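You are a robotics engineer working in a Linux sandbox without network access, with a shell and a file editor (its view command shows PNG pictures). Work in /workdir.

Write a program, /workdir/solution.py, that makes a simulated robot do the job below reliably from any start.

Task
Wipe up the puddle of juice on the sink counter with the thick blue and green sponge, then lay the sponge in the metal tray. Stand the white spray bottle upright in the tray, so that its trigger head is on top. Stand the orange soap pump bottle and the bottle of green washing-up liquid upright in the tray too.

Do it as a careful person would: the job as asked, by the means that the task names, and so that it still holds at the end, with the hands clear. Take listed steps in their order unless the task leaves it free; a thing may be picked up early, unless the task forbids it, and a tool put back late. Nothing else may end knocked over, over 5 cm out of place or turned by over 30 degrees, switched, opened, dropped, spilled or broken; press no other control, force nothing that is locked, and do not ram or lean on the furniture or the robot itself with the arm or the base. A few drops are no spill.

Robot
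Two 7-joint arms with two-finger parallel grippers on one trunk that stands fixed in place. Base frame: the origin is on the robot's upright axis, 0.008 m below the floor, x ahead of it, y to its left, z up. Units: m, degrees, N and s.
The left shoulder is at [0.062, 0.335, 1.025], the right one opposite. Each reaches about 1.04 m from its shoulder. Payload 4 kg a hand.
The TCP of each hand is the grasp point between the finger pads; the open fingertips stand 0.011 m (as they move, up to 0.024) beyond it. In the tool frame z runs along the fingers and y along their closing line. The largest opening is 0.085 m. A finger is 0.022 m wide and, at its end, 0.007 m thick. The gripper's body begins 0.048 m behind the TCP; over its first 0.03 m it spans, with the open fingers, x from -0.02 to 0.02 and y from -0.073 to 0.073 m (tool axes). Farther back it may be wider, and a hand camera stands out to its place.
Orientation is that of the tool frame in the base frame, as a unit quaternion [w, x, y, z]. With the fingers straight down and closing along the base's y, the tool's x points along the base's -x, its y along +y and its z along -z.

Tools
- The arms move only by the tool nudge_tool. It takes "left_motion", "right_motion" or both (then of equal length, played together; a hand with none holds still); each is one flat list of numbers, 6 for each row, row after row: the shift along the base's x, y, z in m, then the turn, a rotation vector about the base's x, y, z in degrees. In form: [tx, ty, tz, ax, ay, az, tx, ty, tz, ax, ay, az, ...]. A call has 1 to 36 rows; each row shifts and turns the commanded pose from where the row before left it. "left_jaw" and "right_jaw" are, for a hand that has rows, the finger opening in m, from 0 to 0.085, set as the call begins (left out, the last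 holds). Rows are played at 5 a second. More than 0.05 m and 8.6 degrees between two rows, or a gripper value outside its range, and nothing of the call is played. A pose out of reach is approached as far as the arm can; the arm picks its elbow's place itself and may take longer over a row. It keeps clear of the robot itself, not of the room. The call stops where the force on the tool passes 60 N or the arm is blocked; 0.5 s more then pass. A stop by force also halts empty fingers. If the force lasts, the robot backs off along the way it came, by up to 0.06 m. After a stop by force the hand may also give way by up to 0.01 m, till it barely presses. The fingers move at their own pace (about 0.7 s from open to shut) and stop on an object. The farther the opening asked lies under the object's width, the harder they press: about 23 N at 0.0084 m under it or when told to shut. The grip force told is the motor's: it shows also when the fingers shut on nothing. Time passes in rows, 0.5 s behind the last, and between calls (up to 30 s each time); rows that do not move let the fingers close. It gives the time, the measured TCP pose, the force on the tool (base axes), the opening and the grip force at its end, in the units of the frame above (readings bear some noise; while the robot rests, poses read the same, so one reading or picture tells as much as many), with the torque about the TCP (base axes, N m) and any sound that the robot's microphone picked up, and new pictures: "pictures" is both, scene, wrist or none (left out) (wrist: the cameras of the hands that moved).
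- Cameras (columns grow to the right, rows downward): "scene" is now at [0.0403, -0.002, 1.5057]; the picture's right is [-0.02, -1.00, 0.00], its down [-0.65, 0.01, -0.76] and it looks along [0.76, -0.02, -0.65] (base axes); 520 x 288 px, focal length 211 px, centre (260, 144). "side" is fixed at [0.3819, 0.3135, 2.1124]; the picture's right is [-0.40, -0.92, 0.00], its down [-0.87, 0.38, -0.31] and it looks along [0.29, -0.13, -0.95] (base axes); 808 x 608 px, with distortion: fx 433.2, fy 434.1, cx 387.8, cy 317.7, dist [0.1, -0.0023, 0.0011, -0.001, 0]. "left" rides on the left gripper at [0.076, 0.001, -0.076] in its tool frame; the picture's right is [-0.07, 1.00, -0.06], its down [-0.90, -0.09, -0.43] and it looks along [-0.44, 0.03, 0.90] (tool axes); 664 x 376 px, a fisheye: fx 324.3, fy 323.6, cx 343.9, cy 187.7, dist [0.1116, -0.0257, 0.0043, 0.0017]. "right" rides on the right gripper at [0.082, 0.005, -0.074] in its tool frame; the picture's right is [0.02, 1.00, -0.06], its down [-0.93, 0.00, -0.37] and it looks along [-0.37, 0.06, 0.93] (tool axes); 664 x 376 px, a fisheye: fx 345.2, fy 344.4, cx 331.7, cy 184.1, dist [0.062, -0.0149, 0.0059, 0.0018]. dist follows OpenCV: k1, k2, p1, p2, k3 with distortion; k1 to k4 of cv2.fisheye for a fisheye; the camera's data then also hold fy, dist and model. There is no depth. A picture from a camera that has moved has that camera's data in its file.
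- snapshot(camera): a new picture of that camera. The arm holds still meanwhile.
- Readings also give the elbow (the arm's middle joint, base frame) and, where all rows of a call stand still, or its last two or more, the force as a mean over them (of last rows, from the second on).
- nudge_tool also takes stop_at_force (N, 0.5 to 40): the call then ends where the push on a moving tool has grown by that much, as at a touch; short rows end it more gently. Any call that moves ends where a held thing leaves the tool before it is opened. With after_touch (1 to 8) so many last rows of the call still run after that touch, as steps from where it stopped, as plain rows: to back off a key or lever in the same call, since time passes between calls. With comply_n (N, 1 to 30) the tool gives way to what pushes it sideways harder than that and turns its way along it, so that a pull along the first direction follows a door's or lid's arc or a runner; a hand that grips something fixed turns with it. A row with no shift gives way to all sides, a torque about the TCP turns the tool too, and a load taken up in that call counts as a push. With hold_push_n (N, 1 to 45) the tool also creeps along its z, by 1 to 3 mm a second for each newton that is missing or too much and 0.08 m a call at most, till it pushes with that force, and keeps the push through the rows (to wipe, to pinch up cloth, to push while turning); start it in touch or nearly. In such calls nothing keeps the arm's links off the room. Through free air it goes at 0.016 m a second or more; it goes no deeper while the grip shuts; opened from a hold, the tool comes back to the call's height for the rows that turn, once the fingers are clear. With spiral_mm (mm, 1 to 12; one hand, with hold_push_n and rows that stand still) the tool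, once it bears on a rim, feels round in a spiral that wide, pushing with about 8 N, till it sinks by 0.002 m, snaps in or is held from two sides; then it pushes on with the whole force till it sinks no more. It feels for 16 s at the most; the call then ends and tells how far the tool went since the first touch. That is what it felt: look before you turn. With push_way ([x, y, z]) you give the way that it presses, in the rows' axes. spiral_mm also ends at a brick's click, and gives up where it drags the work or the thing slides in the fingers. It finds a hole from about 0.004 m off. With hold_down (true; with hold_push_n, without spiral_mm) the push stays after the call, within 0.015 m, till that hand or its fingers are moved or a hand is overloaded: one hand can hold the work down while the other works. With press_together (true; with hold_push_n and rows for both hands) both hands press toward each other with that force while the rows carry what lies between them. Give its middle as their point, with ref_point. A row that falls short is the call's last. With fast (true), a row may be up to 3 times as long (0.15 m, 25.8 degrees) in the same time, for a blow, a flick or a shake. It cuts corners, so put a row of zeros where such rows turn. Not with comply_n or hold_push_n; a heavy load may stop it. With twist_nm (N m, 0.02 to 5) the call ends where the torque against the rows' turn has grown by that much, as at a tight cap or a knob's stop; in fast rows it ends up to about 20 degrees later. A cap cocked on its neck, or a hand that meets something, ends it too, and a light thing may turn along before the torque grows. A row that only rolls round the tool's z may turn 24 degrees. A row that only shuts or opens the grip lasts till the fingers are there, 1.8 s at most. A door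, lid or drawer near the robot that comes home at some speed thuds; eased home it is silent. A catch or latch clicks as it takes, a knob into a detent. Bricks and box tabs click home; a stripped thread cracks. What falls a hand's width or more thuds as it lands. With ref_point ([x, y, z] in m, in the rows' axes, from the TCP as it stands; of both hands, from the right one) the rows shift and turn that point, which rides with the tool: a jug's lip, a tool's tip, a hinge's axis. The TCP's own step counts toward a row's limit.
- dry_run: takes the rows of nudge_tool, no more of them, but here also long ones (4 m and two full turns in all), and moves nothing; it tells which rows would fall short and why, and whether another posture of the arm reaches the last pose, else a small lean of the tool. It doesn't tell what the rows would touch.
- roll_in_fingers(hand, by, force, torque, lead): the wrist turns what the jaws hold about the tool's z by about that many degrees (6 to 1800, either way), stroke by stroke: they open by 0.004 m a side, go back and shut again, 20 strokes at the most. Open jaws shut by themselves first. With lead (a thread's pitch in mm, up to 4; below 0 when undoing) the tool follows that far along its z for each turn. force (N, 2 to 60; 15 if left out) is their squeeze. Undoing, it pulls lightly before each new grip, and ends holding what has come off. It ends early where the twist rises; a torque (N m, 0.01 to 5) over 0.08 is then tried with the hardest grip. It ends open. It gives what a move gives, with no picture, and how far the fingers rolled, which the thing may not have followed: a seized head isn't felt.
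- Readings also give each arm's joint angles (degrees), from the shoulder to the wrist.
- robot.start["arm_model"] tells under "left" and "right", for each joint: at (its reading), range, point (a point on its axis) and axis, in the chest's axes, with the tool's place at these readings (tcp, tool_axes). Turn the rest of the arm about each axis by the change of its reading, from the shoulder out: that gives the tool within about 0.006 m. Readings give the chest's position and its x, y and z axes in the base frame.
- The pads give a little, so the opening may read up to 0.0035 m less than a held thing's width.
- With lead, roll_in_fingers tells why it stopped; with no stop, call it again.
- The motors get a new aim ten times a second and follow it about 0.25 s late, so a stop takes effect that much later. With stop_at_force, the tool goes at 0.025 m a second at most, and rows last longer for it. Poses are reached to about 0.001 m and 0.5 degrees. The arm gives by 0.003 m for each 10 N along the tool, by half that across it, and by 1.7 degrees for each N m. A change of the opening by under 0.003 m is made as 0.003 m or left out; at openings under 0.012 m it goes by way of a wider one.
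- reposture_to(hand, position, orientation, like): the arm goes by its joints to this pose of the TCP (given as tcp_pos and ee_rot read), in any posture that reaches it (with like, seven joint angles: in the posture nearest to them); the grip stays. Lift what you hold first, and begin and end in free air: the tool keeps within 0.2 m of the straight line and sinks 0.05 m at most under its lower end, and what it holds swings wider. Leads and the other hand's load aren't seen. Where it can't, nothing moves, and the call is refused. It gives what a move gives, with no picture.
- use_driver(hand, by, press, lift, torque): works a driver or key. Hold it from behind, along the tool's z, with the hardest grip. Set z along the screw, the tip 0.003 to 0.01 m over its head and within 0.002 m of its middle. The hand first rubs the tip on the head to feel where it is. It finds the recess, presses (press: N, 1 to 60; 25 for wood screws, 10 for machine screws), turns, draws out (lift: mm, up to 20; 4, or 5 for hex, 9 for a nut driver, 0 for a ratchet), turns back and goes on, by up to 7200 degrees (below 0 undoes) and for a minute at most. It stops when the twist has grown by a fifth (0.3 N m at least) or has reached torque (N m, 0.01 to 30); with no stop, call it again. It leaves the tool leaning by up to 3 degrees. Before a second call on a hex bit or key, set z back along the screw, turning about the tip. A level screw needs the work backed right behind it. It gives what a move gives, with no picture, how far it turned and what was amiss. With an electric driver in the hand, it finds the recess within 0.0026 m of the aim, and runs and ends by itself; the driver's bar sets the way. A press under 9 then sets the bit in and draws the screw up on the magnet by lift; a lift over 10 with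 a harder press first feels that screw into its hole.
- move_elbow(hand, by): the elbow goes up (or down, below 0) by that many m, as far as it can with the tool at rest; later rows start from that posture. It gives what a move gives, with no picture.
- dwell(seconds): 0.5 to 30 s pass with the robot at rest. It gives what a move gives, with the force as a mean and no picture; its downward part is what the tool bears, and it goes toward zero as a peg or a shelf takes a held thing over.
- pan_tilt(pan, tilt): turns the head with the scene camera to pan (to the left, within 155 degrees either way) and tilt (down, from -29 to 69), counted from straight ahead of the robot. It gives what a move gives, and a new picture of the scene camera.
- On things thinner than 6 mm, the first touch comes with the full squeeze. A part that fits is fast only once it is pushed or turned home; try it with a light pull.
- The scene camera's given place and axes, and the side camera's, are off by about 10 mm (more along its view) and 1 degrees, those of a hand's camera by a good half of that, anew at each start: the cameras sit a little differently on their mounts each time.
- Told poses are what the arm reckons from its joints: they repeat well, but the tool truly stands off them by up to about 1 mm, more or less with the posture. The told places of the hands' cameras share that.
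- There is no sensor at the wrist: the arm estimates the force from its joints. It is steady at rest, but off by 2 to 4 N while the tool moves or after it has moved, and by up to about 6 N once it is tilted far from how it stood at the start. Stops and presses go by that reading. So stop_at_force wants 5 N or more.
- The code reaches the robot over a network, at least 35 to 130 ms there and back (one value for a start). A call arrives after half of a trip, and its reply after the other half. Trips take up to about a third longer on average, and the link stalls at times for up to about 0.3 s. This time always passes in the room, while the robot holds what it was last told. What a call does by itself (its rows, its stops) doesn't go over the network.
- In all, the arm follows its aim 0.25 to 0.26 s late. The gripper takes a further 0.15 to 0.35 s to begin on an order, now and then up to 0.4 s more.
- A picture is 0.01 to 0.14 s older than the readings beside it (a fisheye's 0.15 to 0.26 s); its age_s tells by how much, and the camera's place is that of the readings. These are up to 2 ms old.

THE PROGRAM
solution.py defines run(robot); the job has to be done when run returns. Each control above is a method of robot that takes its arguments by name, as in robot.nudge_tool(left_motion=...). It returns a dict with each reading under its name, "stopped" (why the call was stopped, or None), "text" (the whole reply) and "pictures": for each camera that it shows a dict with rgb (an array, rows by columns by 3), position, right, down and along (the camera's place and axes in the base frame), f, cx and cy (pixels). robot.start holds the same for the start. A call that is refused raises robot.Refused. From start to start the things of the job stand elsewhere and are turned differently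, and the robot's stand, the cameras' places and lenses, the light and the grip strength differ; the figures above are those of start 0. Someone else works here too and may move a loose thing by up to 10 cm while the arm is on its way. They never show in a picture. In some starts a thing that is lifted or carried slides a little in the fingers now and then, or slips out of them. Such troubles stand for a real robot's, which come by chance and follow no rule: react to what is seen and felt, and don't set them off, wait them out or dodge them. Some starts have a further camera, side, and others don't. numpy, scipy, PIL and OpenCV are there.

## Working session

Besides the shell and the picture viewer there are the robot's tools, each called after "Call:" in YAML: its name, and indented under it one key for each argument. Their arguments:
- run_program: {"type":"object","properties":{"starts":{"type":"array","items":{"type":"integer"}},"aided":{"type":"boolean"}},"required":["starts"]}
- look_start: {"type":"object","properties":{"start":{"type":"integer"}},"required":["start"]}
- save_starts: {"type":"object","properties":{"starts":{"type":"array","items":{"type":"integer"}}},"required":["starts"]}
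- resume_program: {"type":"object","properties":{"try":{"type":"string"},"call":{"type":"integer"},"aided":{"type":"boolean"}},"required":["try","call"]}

Start 0 reads:
clock: 0.0
left_tcp_pos: [0.3411, 0.1582, 1.1964]
left_ee_rot: [-0.001, 0.001, 1.0, 0.0]
left_force: [0.0, 0.0, 0.0]
left_moment: [0.0, 0.0, 0.0]
left_width: 0.0853
left_grip_force: 0.0
left_joint angles: [23.2, 3.2, -8.6, 75.7, 0.4, 101.3, 148.3]
left_elbow: [0.083, 0.3261, 1.4449]
right_tcp_pos: [0.3605, -0.1074, 1.1968]
right_ee_rot: [0.001, 0.001, 1.0, 0.001]
right_force: [0.0, 0.0, 0.0]
right_moment: [0.0, 0.0, 0.0]
right_width: 0.0853
right_grip_force: 0.0
right_joint angles: [34.4, 9.1, -2.4, 68.7, 0.4, 102.1, 143.2]
right_elbow: [0.1181, -0.297, 1.44]
chest position: [-0.0, -0.0, 1.0248]
chest axes: [[1.0, -0.0005, 0.0], [0.0005, 1.0, 0.0], [0.0, 0.0, 1.0]]
head pan, tilt: [-1.2, 40.4]
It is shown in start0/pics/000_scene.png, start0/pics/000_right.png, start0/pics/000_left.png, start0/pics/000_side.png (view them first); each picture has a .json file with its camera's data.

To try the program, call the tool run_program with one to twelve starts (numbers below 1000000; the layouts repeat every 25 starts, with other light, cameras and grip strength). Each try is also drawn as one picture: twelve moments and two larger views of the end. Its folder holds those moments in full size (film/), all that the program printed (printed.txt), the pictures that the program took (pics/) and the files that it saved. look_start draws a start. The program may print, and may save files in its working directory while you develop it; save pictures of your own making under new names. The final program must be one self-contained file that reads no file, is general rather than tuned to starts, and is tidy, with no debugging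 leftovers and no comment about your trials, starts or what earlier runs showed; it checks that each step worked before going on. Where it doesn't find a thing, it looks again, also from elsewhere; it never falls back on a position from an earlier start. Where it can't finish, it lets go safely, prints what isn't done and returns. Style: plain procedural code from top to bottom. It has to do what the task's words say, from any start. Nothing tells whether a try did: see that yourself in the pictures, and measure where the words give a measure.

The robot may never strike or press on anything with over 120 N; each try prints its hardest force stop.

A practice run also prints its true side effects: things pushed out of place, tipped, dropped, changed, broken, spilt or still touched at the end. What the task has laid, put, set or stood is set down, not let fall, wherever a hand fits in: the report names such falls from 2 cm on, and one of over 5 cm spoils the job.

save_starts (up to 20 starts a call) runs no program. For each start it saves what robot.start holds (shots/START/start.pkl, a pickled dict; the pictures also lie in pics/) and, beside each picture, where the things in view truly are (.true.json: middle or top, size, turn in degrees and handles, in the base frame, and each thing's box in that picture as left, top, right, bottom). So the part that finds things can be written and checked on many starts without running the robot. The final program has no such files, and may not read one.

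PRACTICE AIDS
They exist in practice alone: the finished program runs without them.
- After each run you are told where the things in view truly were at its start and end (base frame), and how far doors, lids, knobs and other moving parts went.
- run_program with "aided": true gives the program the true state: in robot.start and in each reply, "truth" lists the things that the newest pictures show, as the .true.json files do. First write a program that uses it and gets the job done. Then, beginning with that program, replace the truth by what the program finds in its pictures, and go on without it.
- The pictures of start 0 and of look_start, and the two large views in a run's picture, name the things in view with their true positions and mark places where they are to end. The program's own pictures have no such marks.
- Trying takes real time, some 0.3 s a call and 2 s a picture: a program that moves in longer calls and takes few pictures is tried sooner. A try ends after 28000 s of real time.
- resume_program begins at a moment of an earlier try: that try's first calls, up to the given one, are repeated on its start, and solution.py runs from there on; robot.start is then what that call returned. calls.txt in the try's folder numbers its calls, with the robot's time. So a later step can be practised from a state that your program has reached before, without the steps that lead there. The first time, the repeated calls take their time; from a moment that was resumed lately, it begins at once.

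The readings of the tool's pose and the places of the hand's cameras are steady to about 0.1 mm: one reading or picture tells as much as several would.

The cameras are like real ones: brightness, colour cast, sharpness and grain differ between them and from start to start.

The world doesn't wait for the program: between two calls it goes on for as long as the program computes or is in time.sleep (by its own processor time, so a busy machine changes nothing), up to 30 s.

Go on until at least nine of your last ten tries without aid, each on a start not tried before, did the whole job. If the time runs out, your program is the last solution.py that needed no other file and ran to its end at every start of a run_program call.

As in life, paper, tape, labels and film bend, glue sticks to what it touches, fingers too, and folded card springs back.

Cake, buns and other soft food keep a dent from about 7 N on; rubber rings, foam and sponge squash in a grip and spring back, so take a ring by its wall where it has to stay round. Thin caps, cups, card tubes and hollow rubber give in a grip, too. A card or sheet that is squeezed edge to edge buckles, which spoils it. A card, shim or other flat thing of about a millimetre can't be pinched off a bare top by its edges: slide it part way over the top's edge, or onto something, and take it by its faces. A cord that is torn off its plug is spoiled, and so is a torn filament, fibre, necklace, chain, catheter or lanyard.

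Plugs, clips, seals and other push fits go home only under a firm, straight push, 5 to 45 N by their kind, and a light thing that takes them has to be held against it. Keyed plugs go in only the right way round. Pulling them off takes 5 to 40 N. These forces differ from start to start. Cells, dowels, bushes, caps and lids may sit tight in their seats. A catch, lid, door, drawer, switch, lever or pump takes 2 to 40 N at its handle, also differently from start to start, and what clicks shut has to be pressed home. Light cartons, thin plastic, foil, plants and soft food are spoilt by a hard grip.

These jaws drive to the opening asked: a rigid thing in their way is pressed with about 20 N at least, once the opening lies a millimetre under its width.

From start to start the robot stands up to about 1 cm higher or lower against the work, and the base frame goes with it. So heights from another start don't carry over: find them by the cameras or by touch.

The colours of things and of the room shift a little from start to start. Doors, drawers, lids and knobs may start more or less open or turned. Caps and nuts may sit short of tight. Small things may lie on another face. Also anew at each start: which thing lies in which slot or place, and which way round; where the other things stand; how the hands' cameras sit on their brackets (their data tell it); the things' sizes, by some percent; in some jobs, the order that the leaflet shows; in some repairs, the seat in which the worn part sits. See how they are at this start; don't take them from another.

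```bash
cd /workdir && ls -laR . | head -50 && cat start0/pics/*.json && nproc && free -g && python3 -c "import cv2, scipy, numpy; print(cv2.__version__, scipy.__version__, numpy.__version__)"; pip list 2>/dev/null
```

```text
.:
total 16
drwxr-xr-x  4 agent agent 4096 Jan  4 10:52 .
drwxr-xr-x 22 root  root  4096 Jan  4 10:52 ..
drwxr-xr-x  2 agent agent 4096 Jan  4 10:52 pics
drwxr-xr-x  3 agent agent 4096 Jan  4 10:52 start0

./pics:
total 8
drwxr-xr-x 2 agent agent 4096 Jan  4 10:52 .
drwxr-xr-x 4 agent agent 4096 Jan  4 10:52 ..

./start0:
total 12
drwxr-xr-x 3 agent agent 4096 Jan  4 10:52 .
drwxr-xr-x 4 agent agent 4096 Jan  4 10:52 ..
drwxr-xr-x 2 agent agent 4096 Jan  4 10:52 pics

./start0/pics:
total 1556
drwxr-xr-x 2 agent agent   4096 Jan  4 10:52 .
drwxr-xr-x 3 agent agent   4096 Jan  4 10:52 ..
-rw-r--r-- 1 agent agent    273 Jan  1  1970 000_left.json
-rw-r--r-- 1 agent agent 327292 Jan  1  1970 000_left.png
-rw-r--r-- 1 agent agent    274 Jan  1  1970 000_right.json
-rw-r--r-- 1 agent agent 331783 Jan  1  1970 000_right.png
-rw-r--r-- 1 agent agent    199 Jan  1  1970 000_scene.json
-rw-r--r-- 1 agent agent 246510 Jan  1  1970 000_scene.png
-rw-r--r-- 1 agent agent    271 Jan  1  1970 000_side.json
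-rw-r--r-- 1 agent agent 654079 Jan  1  1970 000_side.png
{"position": [0.2658, 0.1588, 1.273], "right": [0.0678, 0.9956, 0.0643], "down": [0.8967, -0.0891, 0.4335], "along": [0.4374, 0.0283, -0.8988], "f": 324.3, "cx": 343.9, "cy": 187.7, "fy": 323.6, "dist": [0.1116, -0.0257, 0.0043, 0.0017], "model": "fisheye", "age_s": 0.168}{"position": [0.2782, -0.1027, 1.2715], "right": [-0.0204, 0.9982, 0.0576], "down": [0.9286, -0.0024, 0.3711], "along": [0.3705, 0.061, -0.9268], "f": 345.2, "cx": 331.7, "cy": 184.1, "fy": 344.4, "dist": [0.062, -0.0149, 0.0059, 0.0018], "model": "fisheye", "age_s": 0.203}{"position": [0.0403, -0.002, 1.5057], "right": [-0.0209, -0.9998, 0.0], "down": [-0.6481, 0.0135, -0.7614], "along": [0.7613, -0.0159, -0.6483], "f": 210.9, "cx": 260.0, "cy": 144.0, "age_s": 0.053}{"position": [0.3819, 0.3135, 2.1124], "right": [-0.4019, -0.9157, 0.0], "down": [-0.87, 0.3819, -0.3117], "along": [0.2854, -0.1253, -0.9502], "f": 433.2, "cx": 387.8, "cy": 317.7, "fy": 434.1, "dist": [0.1, -0.0023, 0.0011, -0.001, 0], "model": "radial", "age_s": 0.03}2
               total        used        free      shared  buff/cache   available
Mem:               3           0           3           0           0           3
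Swap:              0           0           0
4.12.0 1.16.1 2.3.5
```

View /workdir/start0/pics/000_scene.png

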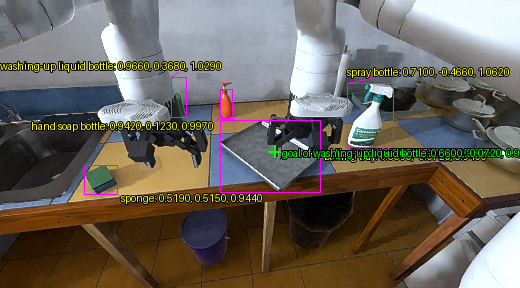

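View /workdir/start0/pics/000_side.png

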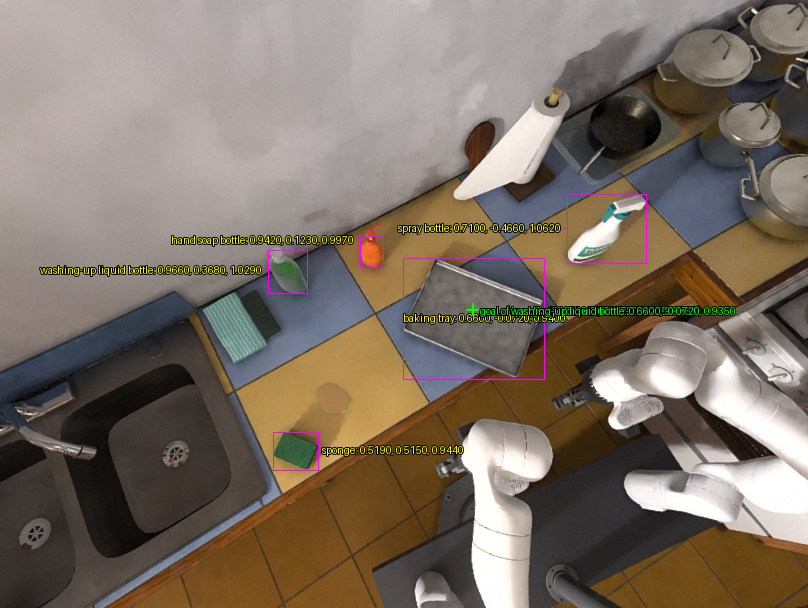

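View /workdir/start0/pics/000_left.png

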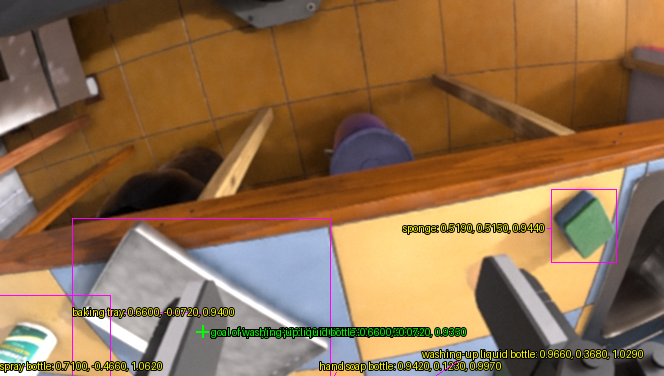

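View /workdir/start0/pics/000_right.png

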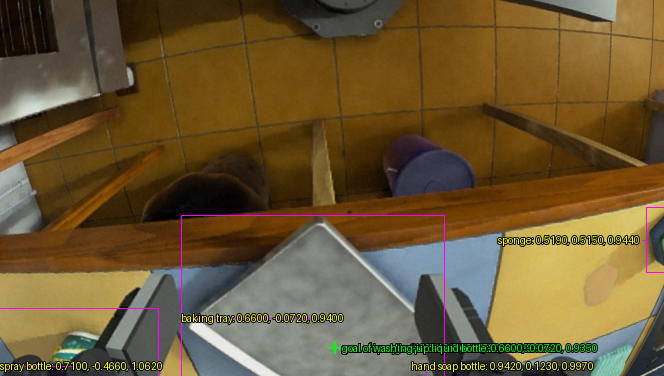

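Call:
save_starts:
  starts: [0,1,2,3,4,5,6,7,8,9,10,11,12,13,14,15,16,17,18,19]

```text
shots/0: start.pkl, pics/000_scene.true.json, pics/000_right.true.json, pics/000_left.true.json, pics/000_side.true.json
shots/1: start.pkl, pics/000_scene.true.json, pics/000_right.true.json, pics/000_left.true.json, pics/000_side.true.json
shots/2: start.pkl, pics/000_scene.true.json, pics/000_right.true.json, pics/000_left.true.json, pics/000_side.true.json
shots/3: start.pkl, pics/000_scene.true.json, pics/000_right.true.json, pics/000_left.true.json, pics/000_side.true.json
shots/4: start.pkl, pics/000_scene.true.json, pics/000_right.true.json, pics/000_left.true.json, pics/000_side.true.json
shots/5: start.pkl, pics/000_scene.true.json, pics/000_right.true.json, pics/000_left.true.json, pics/000_side.true.json
shots/6: start.pkl, pics/000_scene.true.json, pics/000_right.true.json, pics/000_left.true.json, pics/000_side.true.json
shots/7: start.pkl, pics/000_scene.true.json, pics/000_right.true.json, pics/000_left.true.json, pics/000_side.true.json
shots/8: start.pkl, pics/000_scene.true.json, pics/000_right.true.json, pics/000_left.true.json, pics/000_side.true.json
shots/9: start.pkl, pics/000_scene.true.json, pics/000_right.true.json, pics/000_left.true.json, pics/000_side.true.json
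shots/10: start.pkl, pics/000_scene.true.json, pics/000_right.true.json, pics/000_left.true.json, pics/000_side.true.json
shots/11: start.pkl, pics/000_scene.true.json, pics/000_right.true.json, pics/000_left.true.json, pics/000_side.true.json
shots/12: start.pkl, pics/000_scene.true.json, pics/000_right.true.json, pics/000_left.true.json, pics/000_side.true.json
shots/13: start.pkl, pics/000_scene.true.json, pics/000_right.true.json, pics/000_left.true.json, pics/000_side.true.json
shots/14: start.pkl, pics/000_scene.true.json, pics/000_right.true.json, pics/000_left.true.json, pics/000_side.true.json
shots/15: start.pkl, pics/000_scene.true.json, pics/000_right.true.json, pics/000_left.true.json, pics/000_side.true.json
shots/16: start.pkl, pics/000_scene.true.json, pics/000_right.true.json, pics/000_left.true.json, pics/000_side.true.json
shots/17: start.pkl, pics/000_scene.true.json, pics/000_right.true.json, pics/000_left.true.json, pics/000_side.true.json
shots/18: start.pkl, pics/000_scene.true.json, pics/000_right.true.json, pics/000_left.true.json, pics/000_side.true.json
shots/19: start.pkl, pics/000_scene.true.json, pics/000_right.true.json, pics/000_left.true.json, pics/000_side.true.json
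```

```bash
cd /workdir && ls shots/0 shots/0/pics && cat shots/0/pics/000_side.true.json && python3 -c "
import pickle, numpy as np
s=pickle.load(open('shots/0/start.pkl','rb'))
for k,v in s.items():
    if k=='pictures':
        for c,p in v.items(): print(c,{a:(b if a!='rgb' else b.shape) for a,b in p.items()})
    else: print(k, repr(v))
"
```

```text
shots/0:
pics
start.pkl

shots/0/pics:
000_left.json
000_left.png
000_left.true.json
000_right.json
000_right.png
000_right.true.json
000_scene.json
000_scene.png
000_scene.true.json
000_side.json
000_side.png
000_side.true.json
{"time_s": 0.0, "things": [{"name": "sponge", "centre": [0.519, 0.515, 0.944], "corners": [[0.508, 0.462, 0.931], [0.572, 0.525, 0.931], [0.531, 0.568, 0.931], [0.466, 0.505, 0.944]], "top_z": 0.959, "box": [273, 432, 318, 470]}, {"name": "baking tray", "centre": [0.66, -0.072, 0.94], "size": [0.337, 0.243, 0.023], "yaw": -138.0, "tilt": 0, "foot_top_z": [0.928, 0.952], "box": [403, 258, 544, 379]}, {"name": "spray bottle", "centre": [0.71, -0.466, 1.062], "size": [0.111, 0.058, 0.27], "yaw": -96.0, "tilt": 0, "foot_top_z": [0.928, 1.197], "box": [567, 194, 646, 263]}, {"name": "hand soap bottle", "centre": [0.942, 0.123, 0.997], "size": [0.066, 0.045, 0.138], "yaw": 60.0, "tilt": 0, "foot_top_z": [0.928, 1.066], "box": [360, 236, 383, 267]}, {"name": "washing-up liquid bottle", "centre": [0.966, 0.368, 1.029], "size": [0.088, 0.053, 0.203], "yaw": -132.0, "tilt": 0, "foot_top_z": [0.928, 1.131], "box": [268, 250, 307, 293]}]}stopped None
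text 'clock: 0.0\nleft_tcp_pos: [0.3411, 0.1582, 1.1964]\nleft_ee_rot: [-0.001, 0.001, 1.0, 0.0]\nleft_force: [0.0, 0.0, 0.0]\nleft_moment: [0.0, 0.0, 0.0]\nleft_width: 0.0853\nleft_grip_force: 0.0\nleft_joint angles: [23.2, 3.2, -8.6, 75.7, 0.4, 101.3, 148.3]\nleft_elbow: [0.083, 0.3261, 1.4449]\nright_tcp_pos: [0.3605, -0.1074, 1.1968]\nright_ee_rot: [0.001, 0.001, 1.0, 0.001]\nright_force: [0.0, 0.0, 0.0]\nright_moment: [0.0, 0.0, 0.0]\nright_width: 0.0853\nright_grip_force: 0.0\nright_joint angles: [34.4, 9.1, -2.4, 68.7, 0.4, 102.1, 143.2]\nright_elbow: [0.1181, -0.297, 1.44]\nchest position: [-0.0, -0.0, 1.0248]\nchest axes: [[1.0, -0.0005, 0.0], [0.0005, 1.0, 0.0], [0.0, 0.0, 1.0]]\nhead pan, tilt: [-1.2, 40.4]'
clock 0.0
left_tcp_pos [0.3411, 0.1582, 1.1964]
left_ee_rot [-0.001, 0.001, 1.0, 0.0]
left_force [0.0, 0.0, 0.0]
left_moment [0.0, 0.0, 0.0]
left_width 0.0853
left_grip_force 0.0
left_joint angles [23.2, 3.2, -8.6, 75.7, 0.4, 101.3, 148.3]
left_elbow [0.083, 0.3261, 1.4449]
right_tcp_pos [0.3605, -0.1074, 1.1968]
right_ee_rot [0.001, 0.001, 1.0, 0.001]
right_force [0.0, 0.0, 0.0]
right_moment [0.0, 0.0, 0.0]
right_width 0.0853
right_grip_force 0.0
right_joint angles [34.4, 9.1, -2.4, 68.7, 0.4, 102.1, 143.2]
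right_elbow [0.1181, -0.297, 1.44]
chest position [-0.0, -0.0, 1.0248]
chest axes [[1.0, -0.0005, 0.0], [0.0005, 1.0, 0.0], [0.0, 0.0, 1.0]]
head pan, tilt [-1.2, 40.4]
scene {'position': array([ 0.0403, -0.002 ,  1.5057]), 'right': array([-0.0209, -0.9998,  0.    ]), 'down': array([-0.6481,  0.0135, -0.7614]), 'along': array([ 0.7613, -0.0159, -0.6483]), 'f': 210.9, 'cx': 260.0, 'cy': 144.0, 'age_s': 0.053, 'rgb': (288, 520, 3)}
right {'position': array([ 0.2782, -0.1027,  1.2715]), 'right': array([-0.0204,  0.9982,  0.0576]), 'down': array([ 0.9286, -0.0024,  0.3711]), 'along': array([ 0.3705,  0.061 , -0.9268]), 'f': 345.2, 'cx': 331.7, 'cy': 184.1, 'fy': 344.4, 'dist': array([ 0.062 , -0.0149,  0.0059,  0.0018]), 'model': 'fisheye', 'age_s': 0.203, 'rgb': (376, 664, 3)}
left {'position': array([0.2658, 0.1588, 1.273 ]), 'right': array([0.0678, 0.9956, 0.0643]), 'down': array([ 0.8967, -0.0891,  0.4335]), 'along': array([ 0.4374,  0.0283, -0.8988]), 'f': 324.3, 'cx': 343.9, 'cy': 187.7, 'fy': 323.6, 'dist': array([ 0.1116, -0.0257,  0.0043,  0.0017]), 'model': 'fisheye', 'age_s': 0.168, 'rgb': (376, 664, 3)}
side {'position': array([0.3819, 0.3135, 2.1124]), 'right': array([-0.4019, -0.9157,  0.    ]), 'down': array([-0.87  ,  0.3819, -0.3117]), 'along': array([ 0.2854, -0.1253, -0.9502]), 'f': 433.2, 'cx': 387.8, 'cy': 317.7, 'fy': 434.1, 'dist': array([ 0.1   , -0.0023,  0.0011, -0.001 ,  0.    ]), 'model': 'radial', 'age_s': 0.03, 'rgb': (608, 808, 3)}
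arm_model {'left': {'at': [23.24, 3.18, -8.57, 75.67, 0.42, 101.29, 148.35], 'range': [[-175.0, 175.0], [-126.0, 126.0], [-175.0, 175.0], [2.0, 145.0], [-175.0, 175.0], [-117.0, 117.0], [-175.0, 175.0]], 'point': [[0.06, 0.33, -0.1284], [0.0621, 0.3349, 0.0], [0.0754, 0.3362, 0.2101], [0.0827, 0.3262, 0.4202], [0.2533, 0.2133, 0.4607], [0.3417, 0.1586, 0.4812], [0.3412, 0.1584, 0.3138]], 'axis': [[0.0, 0.0, -1.0], [0.3946, 0.9189, 0.0], [0.051, -0.0219, 0.9985], [0.5268, 0.8499, -0.0083], [0.8347, -0.5155, 0.194], [0.5256, 0.8507, -0.0011], [-0.0021, 0.0, -1.0]], 'slides': [False, False, False, False, False, False, False], 'tcp': [0.3409, 0.1584, 0.1717], 'tool_axes': [[-1.0, 0.001, 0.0021], [0.001, 1.0, 0.0], [-0.0021, 0.0, -1.0]]}, 'right': {'at': [34.43, 9.14, -2.44, 68.72, 0.38, 102.07, 143.22], 'range': [[-175.0, 175.0], [-126.0, 126.0], [-175.0, 175.0], [2.0, 145.0], [-175.0, 175.0], [-117.0, 117.0], [-175.0, 175.0]], 'point': [[0.06, -0.33, -0.1284], [0.063, -0.3344, 0.0], [0.0942, -0.3208, 0.2077], [0.1179, -0.2968, 0.4155], [0.2774, -0.1698, 0.4594], [0.3603, -0.1077, 0.4817], [0.3603, -0.1074, 0.3142]], 'axis': [[0.0, 0.0, 1.0], [-0.5654, 0.8248, 0.0], [-0.131, -0.0898, -0.9873], [-0.5995, 0.8004, 0.0068], [-0.7833, -0.5849, -0.2105], [-0.5984, 0.8012, 0.0002], [-0.0009, -0.001, 1.0]], 'slides': [False, False, False, False, False, False, False], 'tcp': [0.3604, -0.1072, 0.1722], 'tool_axes': [[-1.0, 0.0004, -0.0009], [0.0004, 1.0, 0.001], [0.0009, 0.001, -1.0]]}}
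```

```bash
cd /workdir && python3 -c "
import json,glob,pickle
for i in range(20):
    d={}
    for f in glob.glob(f'shots/{i}/pics/*.true.json'):
        t=json.load(open(f))
        t=t if isinstance(t,list) else t.get('things',t)
        for o in t: d[o['name']]={k:v for k,v in o.items() if k not in('name','box')}
    s=pickle.load(open(f'shots/{i}/start.pkl','rb'))
    print(i, list(s['pictures']), s['left_tcp_pos'], s['right_tcp_pos'], s.get('head pan, tilt'))
    for k in sorted(d): print('   ',k,d[k])
"
```

```text
0 ['scene', 'right', 'left', 'side'] [0.3411, 0.1582, 1.1964] [0.3605, -0.1074, 1.1968] [-1.2, 40.4]
    baking tray {'centre': [0.66, -0.072, 0.94], 'size': [0.337, 0.243, 0.023], 'yaw': -138.0, 'tilt': 0, 'foot_top_z': [0.928, 0.952]}
    hand soap bottle {'centre': [0.942, 0.123, 0.997], 'size': [0.066, 0.045, 0.138], 'yaw': 60.0, 'tilt': 0, 'foot_top_z': [0.928, 1.066]}
    sponge {'centre': [0.519, 0.515, 0.944], 'corners': [[0.508, 0.462, 0.931], [0.572, 0.525, 0.931], [0.531, 0.568, 0.931], [0.466, 0.505, 0.944]], 'top_z': 0.959}
    spray bottle {'centre': [0.71, -0.466, 1.062], 'size': [0.111, 0.058, 0.27], 'yaw': -96.0, 'tilt': 0, 'foot_top_z': [0.928, 1.197]}
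    washing-up liquid bottle {'centre': [0.966, 0.368, 1.029], 'size': [0.088, 0.053, 0.203], 'yaw': -132.0, 'tilt': 0, 'foot_top_z': [0.928, 1.131]}
1 ['scene', 'right', 'left', 'side'] [0.4582, -0.0386, 1.1815] [0.3698, -0.3983, 1.1812] [-30.3, 39.8]
    baking tray {'centre': [0.494, -0.377, 0.924], 'size': [0.342, 0.247, 0.024], 'yaw': 128.0, 'tilt': 0, 'foot_top_z': [0.912, 0.936]}
    hand soap bottle {'centre': [0.811, -0.472, 0.981], 'size': [0.066, 0.045, 0.138], 'yaw': 99.0, 'tilt': 0, 'foot_top_z': [0.912, 1.05]}
    sponge {'centre': [0.74, 0.042, 0.929], 'corners': [[0.71, -0.003, 0.941], [0.793, 0.03, 0.94], [0.77, 0.086, 0.916], [0.687, 0.053, 0.917]], 'top_z': 0.945}
    spray bottle {'centre': [0.231, -0.588, 1.046], 'size': [0.111, 0.058, 0.27], 'yaw': -8.0, 'tilt': 0, 'foot_top_z': [0.912, 1.181]}
    spray bottle trigger {'centre': [0.195, -0.583, 1.137], 'handles': [[0.188, -0.582, 1.132]], 'moves': 'turns', 'axis': [-0.14, -0.99, 0.0], 'pivot': [0.199, -0.583, 1.16], 'now': -0.0, 'shut_open': [0.0, 20.0]}
    washing-up liquid bottle {'centre': [0.824, -0.611, 1.013], 'size': [0.088, 0.053, 0.203], 'yaw': -90.0, 'tilt': 0, 'foot_top_z': [0.912, 1.115]}
2 ['scene', 'right', 'left', 'side'] [0.2831, 0.6, 1.195] [0.3696, -0.0712, 1.2169] [-4.8, 39.0]
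    baking tray {'centre': [0.667, 0.1, 0.937], 'size': [0.345, 0.249, 0.024], 'yaw': 178.0, 'tilt': 0, 'foot_top_z': [0.925, 0.949]}
    hand soap bottle {'centre': [0.923, -0.185, 0.994], 'size': [0.066, 0.045, 0.138], 'yaw': -112.0, 'tilt': 0, 'foot_top_z': [0.925, 1.063]}
    sponge {'centre': [0.577, 0.483, 0.942], 'corners': [[0.552, 0.434, 0.929], [0.63, 0.479, 0.929], [0.601, 0.531, 0.929], [0.523, 0.487, 0.942]], 'top_z': 0.957}
    spray bottle {'centre': [0.508, -0.326, 1.06], 'size': [0.111, 0.058, 0.27], 'yaw': -62.0, 'tilt': 0, 'foot_top_z': [0.925, 1.195]}
    spray bottle trigger {'centre': [0.491, -0.293, 1.151], 'handles': [[0.488, -0.287, 1.145]], 'moves': 'turns', 'axis': [-0.88, -0.47, 0.0], 'pivot': [0.493, -0.297, 1.173], 'now': -0.0, 'shut_open': [0.0, 20.0]}
    washing-up liquid bottle {'centre': [0.963, 0.101, 1.027], 'size': [0.088, 0.053, 0.203], 'yaw': -149.0, 'tilt': 0, 'foot_top_z': [0.925, 1.128]}
3 ['scene', 'right', 'left', 'side'] [0.3221, 0.1949, 1.1993] [0.3639, -0.0944, 1.1998] [-3.4, 47.3]
    baking tray {'centre': [0.61, -0.058, 0.941], 'size': [0.381, 0.275, 0.026], 'yaw': 134.0, 'tilt': 0, 'foot_top_z': [0.927, 0.955]}
    hand soap bottle {'centre': [0.941, 0.174, 0.996], 'size': [0.066, 0.045, 0.138], 'yaw': -52.0, 'tilt': 0, 'foot_top_z': [0.927, 1.065]}
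    sponge {'centre': [0.519, 0.536, 0.944], 'corners': [[0.49, 0.49, 0.932], [0.55, 0.492, 0.956], [0.547, 0.582, 0.956], [0.487, 0.58, 0.932]], 'top_z': 0.96}
    spray bottle {'centre': [0.614, -0.513, 1.062], 'size': [0.111, 0.058, 0.27], 'yaw': 130.0, 'tilt': 0, 'foot_top_z': [0.927, 1.197]}
    washing-up liquid bottle {'centre': [0.747, 0.343, 1.029], 'size': [0.088, 0.053, 0.203], 'yaw': -109.0, 'tilt': 0, 'foot_top_z': [0.927, 1.13]}
4 ['scene', 'right', 'left', 'side'] [0.2747, 0.6064, 1.1889] [0.3657, -0.0895, 1.2127] [-3.8, 38.0]
    baking tray {'centre': [0.598, 0.031, 0.931], 'size': [0.35, 0.253, 0.024], 'yaw': 96.0, 'tilt': 0, 'foot_top_z': [0.918, 0.944]}
    hand soap bottle {'centre': [0.791, 0.171, 0.987], 'size': [0.066, 0.045, 0.138], 'yaw': 103.0, 'tilt': 0, 'foot_top_z': [0.918, 1.056]}
    sponge {'centre': [0.768, 0.444, 0.935], 'corners': [[0.763, 0.391, 0.935], [0.816, 0.419, 0.921], [0.773, 0.498, 0.921], [0.72, 0.469, 0.921]], 'top_z': 0.95}
    spray bottle {'centre': [0.606, -0.343, 1.053], 'size': [0.111, 0.058, 0.27], 'yaw': -28.0, 'tilt': 0, 'foot_top_z': [0.918, 1.188]}
    spray bottle trigger {'centre': [0.573, -0.326, 1.143], 'handles': [[0.567, -0.323, 1.138]], 'moves': 'turns', 'axis': [-0.47, -0.89, 0.0], 'pivot': [0.577, -0.328, 1.166], 'now': -0.0, 'shut_open': [0.0, 20.0]}
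    washing-up liquid bottle {'centre': [0.912, 0.167, 1.02], 'size': [0.088, 0.053, 0.203], 'yaw': 86.0, 'tilt': 0, 'foot_top_z': [0.918, 1.121]}
5 ['scene', 'right', 'left', 'side'] [0.3471, 0.1451, 1.185] [0.365, -0.092, 1.2096] [0.0, 44.5]
    baking tray {'centre': [0.691, -0.042, 0.926], 'size': [0.382, 0.276, 0.027], 'yaw': -152.0, 'tilt': 0, 'foot_top_z': [0.912, 0.94]}
    hand soap bottle {'centre': [0.986, 0.096, 0.981], 'size': [0.066, 0.045, 0.138], 'yaw': 170.0, 'tilt': 0, 'foot_top_z': [0.912, 1.05]}
    sponge {'centre': [0.627, 0.445, 0.929], 'corners': [[0.649, 0.396, 0.915], [0.664, 0.484, 0.915], [0.605, 0.494, 0.929], [0.59, 0.406, 0.941]], 'top_z': 0.944}
    spray bottle {'centre': [0.73, -0.549, 1.047], 'size': [0.111, 0.058, 0.27], 'yaw': 166.0, 'tilt': 0, 'foot_top_z': [0.912, 1.182]}
    washing-up liquid bottle {'centre': [0.814, 0.367, 1.014], 'size': [0.088, 0.053, 0.203], 'yaw': -92.0, 'tilt': 0, 'foot_top_z': [0.912, 1.115]}
6 ['scene', 'right', 'left', 'side'] [0.3705, 0.0672, 1.1881] [0.3456, -0.3036, 1.1884] [-17.7, 37.2]
    baking tray {'centre': [0.625, -0.213, 0.931], 'size': [0.337, 0.243, 0.023], 'yaw': 146.0, 'tilt': 0, 'foot_top_z': [0.919, 0.944]}
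    hand soap bottle {'centre': [0.879, -0.391, 0.988], 'size': [0.066, 0.045, 0.138], 'yaw': -3.0, 'tilt': 0, 'foot_top_z': [0.919, 1.057]}
    sponge {'centre': [0.581, 0.293, 0.935], 'corners': [[0.579, 0.239, 0.922], [0.632, 0.311, 0.936], [0.584, 0.347, 0.922], [0.531, 0.274, 0.922]], 'top_z': 0.951}
    spray bottle {'centre': [0.486, -0.85, 1.054], 'size': [0.111, 0.058, 0.27], 'yaw': 30.0, 'tilt': 0, 'foot_top_z': [0.919, 1.189]}
    washing-up liquid bottle {'centre': [0.963, -0.061, 1.021], 'size': [0.088, 0.053, 0.203], 'yaw': -18.0, 'tilt': 0, 'foot_top_z': [0.919, 1.122]}
7 ['scene', 'right', 'left', 'side'] [0.3459, 0.147, 1.1817] [0.3513, -0.1344, 1.1826] [-7.9, 45.0]
    baking tray {'centre': [0.647, -0.087, 0.925], 'size': [0.352, 0.254, 0.024], 'yaw': 55.0, 'tilt': 0, 'foot_top_z': [0.912, 0.938]}
    hand soap bottle {'centre': [0.985, -0.147, 0.981], 'size': [0.066, 0.045, 0.138], 'yaw': 88.0, 'tilt': 0, 'foot_top_z': [0.912, 1.05]}
    sponge {'centre': [0.524, 0.368, 0.929], 'corners': [[0.504, 0.318, 0.916], [0.563, 0.33, 0.941], [0.544, 0.418, 0.941], [0.485, 0.405, 0.917]], 'top_z': 0.945}
    spray bottle {'centre': [0.675, -0.419, 1.047], 'size': [0.111, 0.058, 0.27], 'yaw': -69.0, 'tilt': 0, 'foot_top_z': [0.912, 1.182]}
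    spray bottle trigger {'centre': [0.662, -0.385, 1.137], 'handles': [[0.66, -0.378, 1.132]], 'moves': 'turns', 'axis': [-0.94, -0.35, 0.0], 'pivot': [0.664, -0.389, 1.16], 'now': -0.0, 'shut_open': [0.0, 20.0]}
    washing-up liquid bottle {'centre': [0.952, 0.301, 1.014], 'size': [0.088, 0.053, 0.203], 'yaw': 158.0, 'tilt': 0, 'foot_top_z': [0.912, 1.115]}
8 ['scene', 'right', 'left', 'side'] [0.363, 0.2821, 1.1984] [0.3652, -0.0935, 1.1983] [10.2, 45.8]
    baking tray {'centre': [0.644, 0.116, 0.94], 'size': [0.361, 0.26, 0.025], 'yaw': -179.0, 'tilt': 0, 'foot_top_z': [0.927, 0.953]}
    hand soap bottle {'centre': [0.935, -0.008, 0.996], 'size': [0.066, 0.045, 0.138], 'yaw': 123.0, 'tilt': 0, 'foot_top_z': [0.927, 1.065]}
    sponge {'centre': [0.488, 0.48, 0.944], 'corners': [[0.503, 0.428, 0.957], [0.542, 0.474, 0.956], [0.474, 0.532, 0.957], [0.435, 0.486, 0.932]], 'top_z': 0.96}
    spray bottle {'centre': [0.65, -0.225, 1.062], 'size': [0.111, 0.058, 0.27], 'yaw': -99.0, 'tilt': 0, 'foot_top_z': [0.927, 1.197]}
    spray bottle trigger {'centre': [0.656, -0.189, 1.153], 'handles': [[0.657, -0.182, 1.147]], 'moves': 'turns', 'axis': [-0.99, 0.15, 0.0], 'pivot': [0.655, -0.193, 1.175], 'now': -0.0, 'shut_open': [0.0, 20.0]}
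    washing-up liquid bottle {'centre': [0.927, 0.347, 1.029], 'size': [0.088, 0.053, 0.203], 'yaw': 54.0, 'tilt': 0, 'foot_top_z': [0.927, 1.13]}
9 ['scene', 'right', 'left', 'side'] [0.2866, 0.5971, 1.1914] [0.3542, -0.1287, 1.1912] [1.5, 42.7]
    baking tray {'centre': [0.622, -0.048, 0.933], 'size': [0.363, 0.262, 0.025], 'yaw': 30.0, 'tilt': 0, 'foot_top_z': [0.92, 0.947]}
    hand soap bottle {'centre': [0.951, -0.061, 0.989], 'size': [0.066, 0.045, 0.138], 'yaw': -138.0, 'tilt': 0, 'foot_top_z': [0.92, 1.058]}
    sponge {'centre': [0.758, 0.562, 0.936], 'corners': [[0.735, 0.513, 0.937], [0.812, 0.559, 0.923], [0.781, 0.611, 0.937], [0.704, 0.564, 0.949]], 'top_z': 0.952}
    spray bottle {'centre': [0.723, -0.358, 1.055], 'size': [0.111, 0.058, 0.27], 'yaw': 84.0, 'tilt': 0, 'foot_top_z': [0.92, 1.19]}
    washing-up liquid bottle {'centre': [0.797, 0.383, 1.022], 'size': [0.088, 0.053, 0.203], 'yaw': -82.0, 'tilt': 0, 'foot_top_z': [0.92, 1.123]}
10 ['scene', 'right', 'left', 'side'] [0.3012, 0.5836, 1.1879] [0.3636, -0.0952, 1.2236] [-13.7, 39.7]
    baking tray {'centre': [0.654, -0.088, 0.93], 'size': [0.374, 0.27, 0.026], 'yaw': 74.0, 'tilt': 0, 'foot_top_z': [0.916, 0.943]}
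    hand soap bottle {'centre': [1.004, 0.084, 0.985], 'size': [0.066, 0.045, 0.138], 'yaw': 76.0, 'tilt': 0, 'foot_top_z': [0.916, 1.054]}
    sponge {'centre': [0.791, 0.451, 0.933], 'corners': [[0.815, 0.403, 0.919], [0.826, 0.492, 0.933], [0.767, 0.499, 0.919], [0.755, 0.41, 0.919]], 'top_z': 0.948}
    spray bottle {'centre': [0.517, -0.479, 1.051], 'size': [0.111, 0.058, 0.27], 'yaw': -56.0, 'tilt': 0, 'foot_top_z': [0.916, 1.186]}
    spray bottle trigger {'centre': [0.496, -0.449, 1.142], 'handles': [[0.492, -0.443, 1.136]], 'moves': 'turns', 'axis': [-0.83, -0.56, 0.0], 'pivot': [0.498, -0.452, 1.164], 'now': -0.0, 'shut_open': [0.0, 20.0]}
    washing-up liquid bottle {'centre': [0.845, 0.303, 1.018], 'size': [0.088, 0.053, 0.203], 'yaw': 20.0, 'tilt': 0, 'foot_top_z': [0.916, 1.119]}
11 ['scene', 'right', 'left', 'side'] [0.4584, -0.0356, 1.1878] [0.3235, -0.4365, 1.188] [-40.1, 40.9]
    baking tray {'centre': [0.514, -0.372, 0.929], 'size': [0.383, 0.277, 0.027], 'yaw': -47.0, 'tilt': 0, 'foot_top_z': [0.915, 0.943]}
    hand soap bottle {'centre': [0.641, -0.816, 0.984], 'size': [0.066, 0.045, 0.138], 'yaw': -95.0, 'tilt': 0, 'foot_top_z': [0.915, 1.053]}
    sponge {'centre': [0.763, -0.019, 0.932], 'corners': [[0.741, -0.068, 0.919], [0.8, -0.058, 0.919], [0.785, 0.03, 0.932], [0.726, 0.021, 0.919]], 'top_z': 0.947}
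    spray bottle {'centre': [0.246, -0.663, 1.05], 'size': [0.111, 0.058, 0.27], 'yaw': 154.0, 'tilt': 0, 'foot_top_z': [0.915, 1.185]}
    spray bottle trigger {'centre': [0.279, -0.679, 1.141], 'handles': [[0.285, -0.682, 1.135]], 'moves': 'turns', 'axis': [0.43, 0.9, 0.0], 'pivot': [0.275, -0.678, 1.163], 'now': -0.0, 'shut_open': [0.0, 20.0]}
    washing-up liquid bottle {'centre': [0.845, -0.512, 1.017], 'size': [0.088, 0.053, 0.203], 'yaw': -153.0, 'tilt': 0, 'foot_top_z': [0.915, 1.118]}
12 ['scene', 'right', 'left', 'side'] [0.3444, 0.1513, 1.2324] [0.35, -0.1391, 1.2268] [-2.3, 36.3]
    baking tray {'centre': [0.679, -0.156, 0.937], 'size': [0.344, 0.248, 0.024], 'yaw': 89.0, 'tilt': 0, 'foot_top_z': [0.925, 0.949]}
    hand soap bottle {'centre': [0.928, -0.084, 0.994], 'size': [0.066, 0.045, 0.138], 'yaw': -135.0, 'tilt': 0, 'foot_top_z': [0.925, 1.063]}
    sponge {'centre': [0.602, 0.441, 0.941], 'corners': [[0.555, 0.414, 0.928], [0.645, 0.408, 0.928], [0.649, 0.468, 0.928], [0.56, 0.474, 0.942]], 'top_z': 0.956}
    spray bottle {'centre': [0.574, -0.48, 1.06], 'size': [0.111, 0.058, 0.27], 'yaw': 77.0, 'tilt': 0, 'foot_top_z': [0.925, 1.194]}
    spray bottle trigger {'centre': [0.566, -0.515, 1.15], 'handles': [[0.564, -0.522, 1.145]], 'moves': 'turns', 'axis': [0.98, -0.22, 0.0], 'pivot': [0.567, -0.511, 1.173], 'now': -0.0, 'shut_open': [0.0, 20.0]}
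    washing-up liquid bottle {'centre': [0.832, 0.293, 1.026], 'size': [0.088, 0.053, 0.203], 'yaw': 105.0, 'tilt': 0, 'foot_top_z': [0.925, 1.128]}
13 ['scene', 'right', 'left', 'side'] [0.294, 0.5903, 1.1991] [0.3527, -0.1308, 1.199] [3.0, 33.4]
    baking tray {'centre': [0.648, -0.133, 0.941], 'size': [0.36, 0.26, 0.025], 'yaw': -175.0, 'tilt': 0, 'foot_top_z': [0.928, 0.954]}
    hand soap bottle {'centre': [0.958, 0.265, 0.997], 'size': [0.066, 0.045, 0.138], 'yaw': 144.0, 'tilt': 0, 'foot_top_z': [0.928, 1.066]}
    sponge {'centre': [0.751, 0.532, 0.944], 'corners': [[0.786, 0.491, 0.957], [0.802, 0.549, 0.931], [0.716, 0.573, 0.931], [0.7, 0.516, 0.945]], 'top_z': 0.96}
    spray bottle {'centre': [0.67, -0.457, 1.063], 'size': [0.111, 0.058, 0.27], 'yaw': -35.0, 'tilt': 0, 'foot_top_z': [0.928, 1.198]}
    spray bottle trigger {'centre': [0.64, -0.436, 1.153], 'handles': [[0.634, -0.432, 1.148]], 'moves': 'turns', 'axis': [-0.58, -0.82, 0.0], 'pivot': [0.643, -0.438, 1.176], 'now': -0.0, 'shut_open': [0.0, 20.0]}
    washing-up liquid bottle {'centre': [0.754, 0.389, 1.029], 'size': [0.088, 0.053, 0.203], 'yaw': -27.0, 'tilt': 0, 'foot_top_z': [0.928, 1.131]}
14 ['scene', 'right', 'left', 'side'] [0.3432, 0.1546, 1.186] [0.3672, -0.0815, 1.2157] [-7.3, 42.4]
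    baking tray {'centre': [0.724, -0.007, 0.926], 'size': [0.379, 0.274, 0.026], 'yaw': 83.0, 'tilt': 0, 'foot_top_z': [0.913, 0.939]}
    hand soap bottle {'centre': [0.921, -0.18, 0.982], 'size': [0.066, 0.045, 0.138], 'yaw': -106.0, 'tilt': 0, 'foot_top_z': [0.913, 1.051]}
    sponge {'centre': [0.589, 0.591, 0.929], 'corners': [[0.611, 0.541, 0.942], [0.626, 0.63, 0.942], [0.567, 0.64, 0.916], [0.552, 0.552, 0.917]], 'top_z': 0.945}
    spray bottle {'centre': [0.469, -0.593, 1.048], 'size': [0.111, 0.058, 0.27], 'yaw': 101.0, 'tilt': 0, 'foot_top_z': [0.913, 1.183]}
    washing-up liquid bottle {'centre': [0.835, 0.465, 1.014], 'size': [0.088, 0.053, 0.203], 'yaw': 35.0, 'tilt': 0, 'foot_top_z': [0.913, 1.116]}
15 ['scene', 'right', 'left', 'side'] [0.3118, 0.5733, 1.1871] [0.3604, -0.1084, 1.1864] [-13.0, 43.3]
    baking tray {'centre': [0.724, -0.095, 0.928], 'size': [0.356, 0.257, 0.025], 'yaw': 99.0, 'tilt': 0, 'foot_top_z': [0.916, 0.94]}
    hand soap bottle {'centre': [0.936, 0.129, 0.985], 'size': [0.066, 0.045, 0.138], 'yaw': -3.0, 'tilt': 0, 'foot_top_z': [0.916, 1.054]}
    sponge {'centre': [0.733, 0.344, 0.932], 'corners': [[0.697, 0.305, 0.919], [0.784, 0.326, 0.919], [0.769, 0.384, 0.919], [0.683, 0.363, 0.945]], 'top_z': 0.948}
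    spray bottle {'centre': [0.62, -0.502, 1.051], 'size': [0.111, 0.058, 0.27], 'yaw': 162.0, 'tilt': 0, 'foot_top_z': [0.916, 1.186]}
    washing-up liquid bottle {'centre': [0.833, 0.24, 1.017], 'size': [0.088, 0.053, 0.203], 'yaw': -1.0, 'tilt': 0, 'foot_top_z': [0.916, 1.119]}
16 ['scene', 'right', 'left', 'side'] [0.2635, 0.6146, 1.1879] [0.4562, -0.0577, 1.1879] [10.1, 38.5]
    baking tray {'centre': [0.717, 0.083, 0.93], 'size': [0.352, 0.254, 0.024], 'yaw': -49.0, 'tilt': 0, 'foot_top_z': [0.917, 0.942]}
    hand soap bottle {'centre': [1.0, 0.045, 0.986], 'size': [0.066, 0.045, 0.138], 'yaw': 3.0, 'tilt': 0, 'foot_top_z': [0.917, 1.055]}
    sponge {'centre': [0.672, 0.561, 0.934], 'corners': [[0.686, 0.509, 0.934], [0.715, 0.594, 0.946], [0.658, 0.613, 0.92], [0.63, 0.528, 0.92]], 'top_z': 0.949}
    spray bottle {'centre': [0.833, -0.344, 1.052], 'size': [0.111, 0.058, 0.27], 'yaw': -46.0, 'tilt': 0, 'foot_top_z': [0.917, 1.187]}
    spray bottle trigger {'centre': [0.808, -0.317, 1.142], 'handles': [[0.803, -0.312, 1.137]], 'moves': 'turns', 'axis': [-0.72, -0.69, 0.0], 'pivot': [0.81, -0.32, 1.165], 'now': -0.0, 'shut_open': [0.0, 20.0]}
    washing-up liquid bottle {'centre': [0.934, 0.381, 1.019], 'size': [0.088, 0.053, 0.203], 'yaw': 154.0, 'tilt': 0, 'foot_top_z': [0.917, 1.12]}
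17 ['scene', 'right', 'left', 'side'] [0.2957, 0.2328, 1.2528] [0.3691, -0.0743, 1.1898] [3.1, 41.4]
    baking tray {'centre': [0.615, 0.153, 0.932], 'size': [0.352, 0.254, 0.024], 'yaw': 4.0, 'tilt': 0, 'foot_top_z': [0.919, 0.945]}
    hand soap bottle {'centre': [0.907, -0.07, 0.988], 'size': [0.066, 0.045, 0.138], 'yaw': 145.0, 'tilt': 0, 'foot_top_z': [0.919, 1.057]}
    sponge {'centre': [0.487, 0.543, 0.935], 'corners': [[0.517, 0.499, 0.922], [0.54, 0.554, 0.922], [0.457, 0.588, 0.936], [0.434, 0.532, 0.922]], 'top_z': 0.951}
    spray bottle {'centre': [0.717, -0.254, 1.054], 'size': [0.111, 0.058, 0.27], 'yaw': -100.0, 'tilt': 0, 'foot_top_z': [0.919, 1.189]}
    spray bottle trigger {'centre': [0.723, -0.218, 1.144], 'handles': [[0.724, -0.211, 1.139]], 'moves': 'turns', 'axis': [-0.98, 0.17, 0.0], 'pivot': [0.722, -0.222, 1.167], 'now': -0.0, 'shut_open': [0.0, 20.0]}
    washing-up liquid bottle {'centre': [0.804, 0.394, 1.021], 'size': [0.088, 0.053, 0.203], 'yaw': -93.0, 'tilt': 0, 'foot_top_z': [0.919, 1.122]}
18 ['scene', 'right', 'left', 'side'] [0.3381, 0.4246, 1.2249] [0.4591, 0.0201, 1.1917] [22.7, 38.9]
    baking tray {'centre': [0.534, 0.382, 0.933], 'size': [0.37, 0.267, 0.026], 'yaw': 133.0, 'tilt': 0, 'foot_top_z': [0.92, 0.946]}
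    hand soap bottle {'centre': [0.522, 0.67, 0.989], 'size': [0.066, 0.045, 0.138], 'yaw': 13.0, 'tilt': 0, 'foot_top_z': [0.92, 1.058]}
    hand soap pump {'centre': [0.52, 0.665, 1.085], 'handles': [[0.522, 0.67, 1.092]], 'moves': 'slides', 'axis': [0.0, 0.0, -1.0], 'now': -0.0, 'shut_open': [0.0, 0.012]}
    sponge {'centre': [0.349, 0.735, 0.937], 'corners': [[0.397, 0.711, 0.924], [0.353, 0.789, 0.924], [0.301, 0.76, 0.938], [0.344, 0.682, 0.95]], 'top_z': 0.952}
    spray bottle {'centre': [0.815, 0.014, 1.055], 'size': [0.111, 0.058, 0.27], 'yaw': 21.0, 'tilt': 0, 'foot_top_z': [0.92, 1.19]}
    washing-up liquid bottle {'centre': [0.642, 0.788, 1.022], 'size': [0.088, 0.053, 0.203], 'yaw': -9.0, 'tilt': 0, 'foot_top_z': [0.92, 1.123]}
19 ['scene', 'right', 'left', 'side'] [0.349, 0.2987, 1.1947] [0.3677, -0.0775, 1.2244] [-11.7, 51.9]
    baking tray {'centre': [0.622, 0.131, 0.937], 'size': [0.363, 0.262, 0.025], 'yaw': -10.0, 'tilt': 0, 'foot_top_z': [0.924, 0.95]}
    hand soap bottle {'centre': [0.926, 0.213, 0.993], 'size': [0.066, 0.045, 0.138], 'yaw': 4.0, 'tilt': 0, 'foot_top_z': [0.924, 1.062]}
    sponge {'centre': [0.825, 0.433, 0.94], 'corners': [[0.779, 0.406, 0.927], [0.868, 0.401, 0.927], [0.872, 0.461, 0.941], [0.782, 0.465, 0.953]], 'top_z': 0.955}
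    spray bottle {'centre': [0.47, -0.535, 1.059], 'size': [0.111, 0.058, 0.27], 'yaw': -94.0, 'tilt': 1, 'foot_top_z': [0.923, 1.194]}
    spray bottle trigger {'centre': [0.475, -0.498, 1.149], 'handles': [[0.475, -0.491, 1.144]], 'moves': 'turns', 'axis': [-1.0, 0.07, 0.02], 'pivot': [0.475, -0.502, 1.172], 'now': -0.0, 'shut_open': [0.0, 20.0]}
    washing-up liquid bottle {'centre': [0.958, 0.322, 1.025], 'size': [0.088, 0.053, 0.203], 'yaw': -18.0, 'tilt': 0, 'foot_top_z': [0.924, 1.127]}
```

```bash
cd /workdir && mkdir -p v && cat > mont.py <<'E'
import cv2, numpy as np, sys
def mont(ims, cols, scale=1.0, labels=None):
    ims=[cv2.resize(i,None,fx=scale,fy=scale,interpolation=cv2.INTER_AREA if scale<1 else cv2.INTER_CUBIC) for i in ims]
    h=max(i.shape[0] for i in ims); w=max(i.shape[1] for i in ims)
    rows=(len(ims)+cols-1)//cols
    o=np.zeros((rows*h,cols*w,3),np.uint8)
    for k,i in enumerate(ims):
        i=i.copy()
        if labels: 
            cv2.putText(i,str(labels[k]),(4,16),0,0.5,(0,0,0),3); cv2.putText(i,str(labels[k]),(4,16),0,0.5,(0,255,255),1)
        o[k//cols*h:k//cols*h+i.shape[0],k%cols*w:k%cols*w+i.shape[1]]=i
    return o
if __name__=='__main__':
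    out,cols,scale=sys.argv[1],int(sys.argv[2]),float(sys.argv[3])
    fs=sys.argv[4:]
    cv2.imwrite(out,mont([cv2.imread(f) for f in fs],cols,scale,[f.replace('/pics','').replace('.png','')[-28:] for f in fs]))
E
python3 mont.py v/side_a.png 3 0.7 $(for i in 1 2 3 4 5 6 7 8 9; do echo shots/$i/pics/000_side.png; done)
python3 mont.py v/side_b.png 3 0.7 $(for i in 10 11 12 13 14 15 16 18 19; do echo shots/$i/pics/000_side.png; done)
python3 mont.py v/scene_a.png 3 1 $(for i in 0 1 2 3 4 5 6 7 8 9 10 11 12 13 18; do echo shots/$i/pics/000_scene.png; done)
```

```text
(no output)
```

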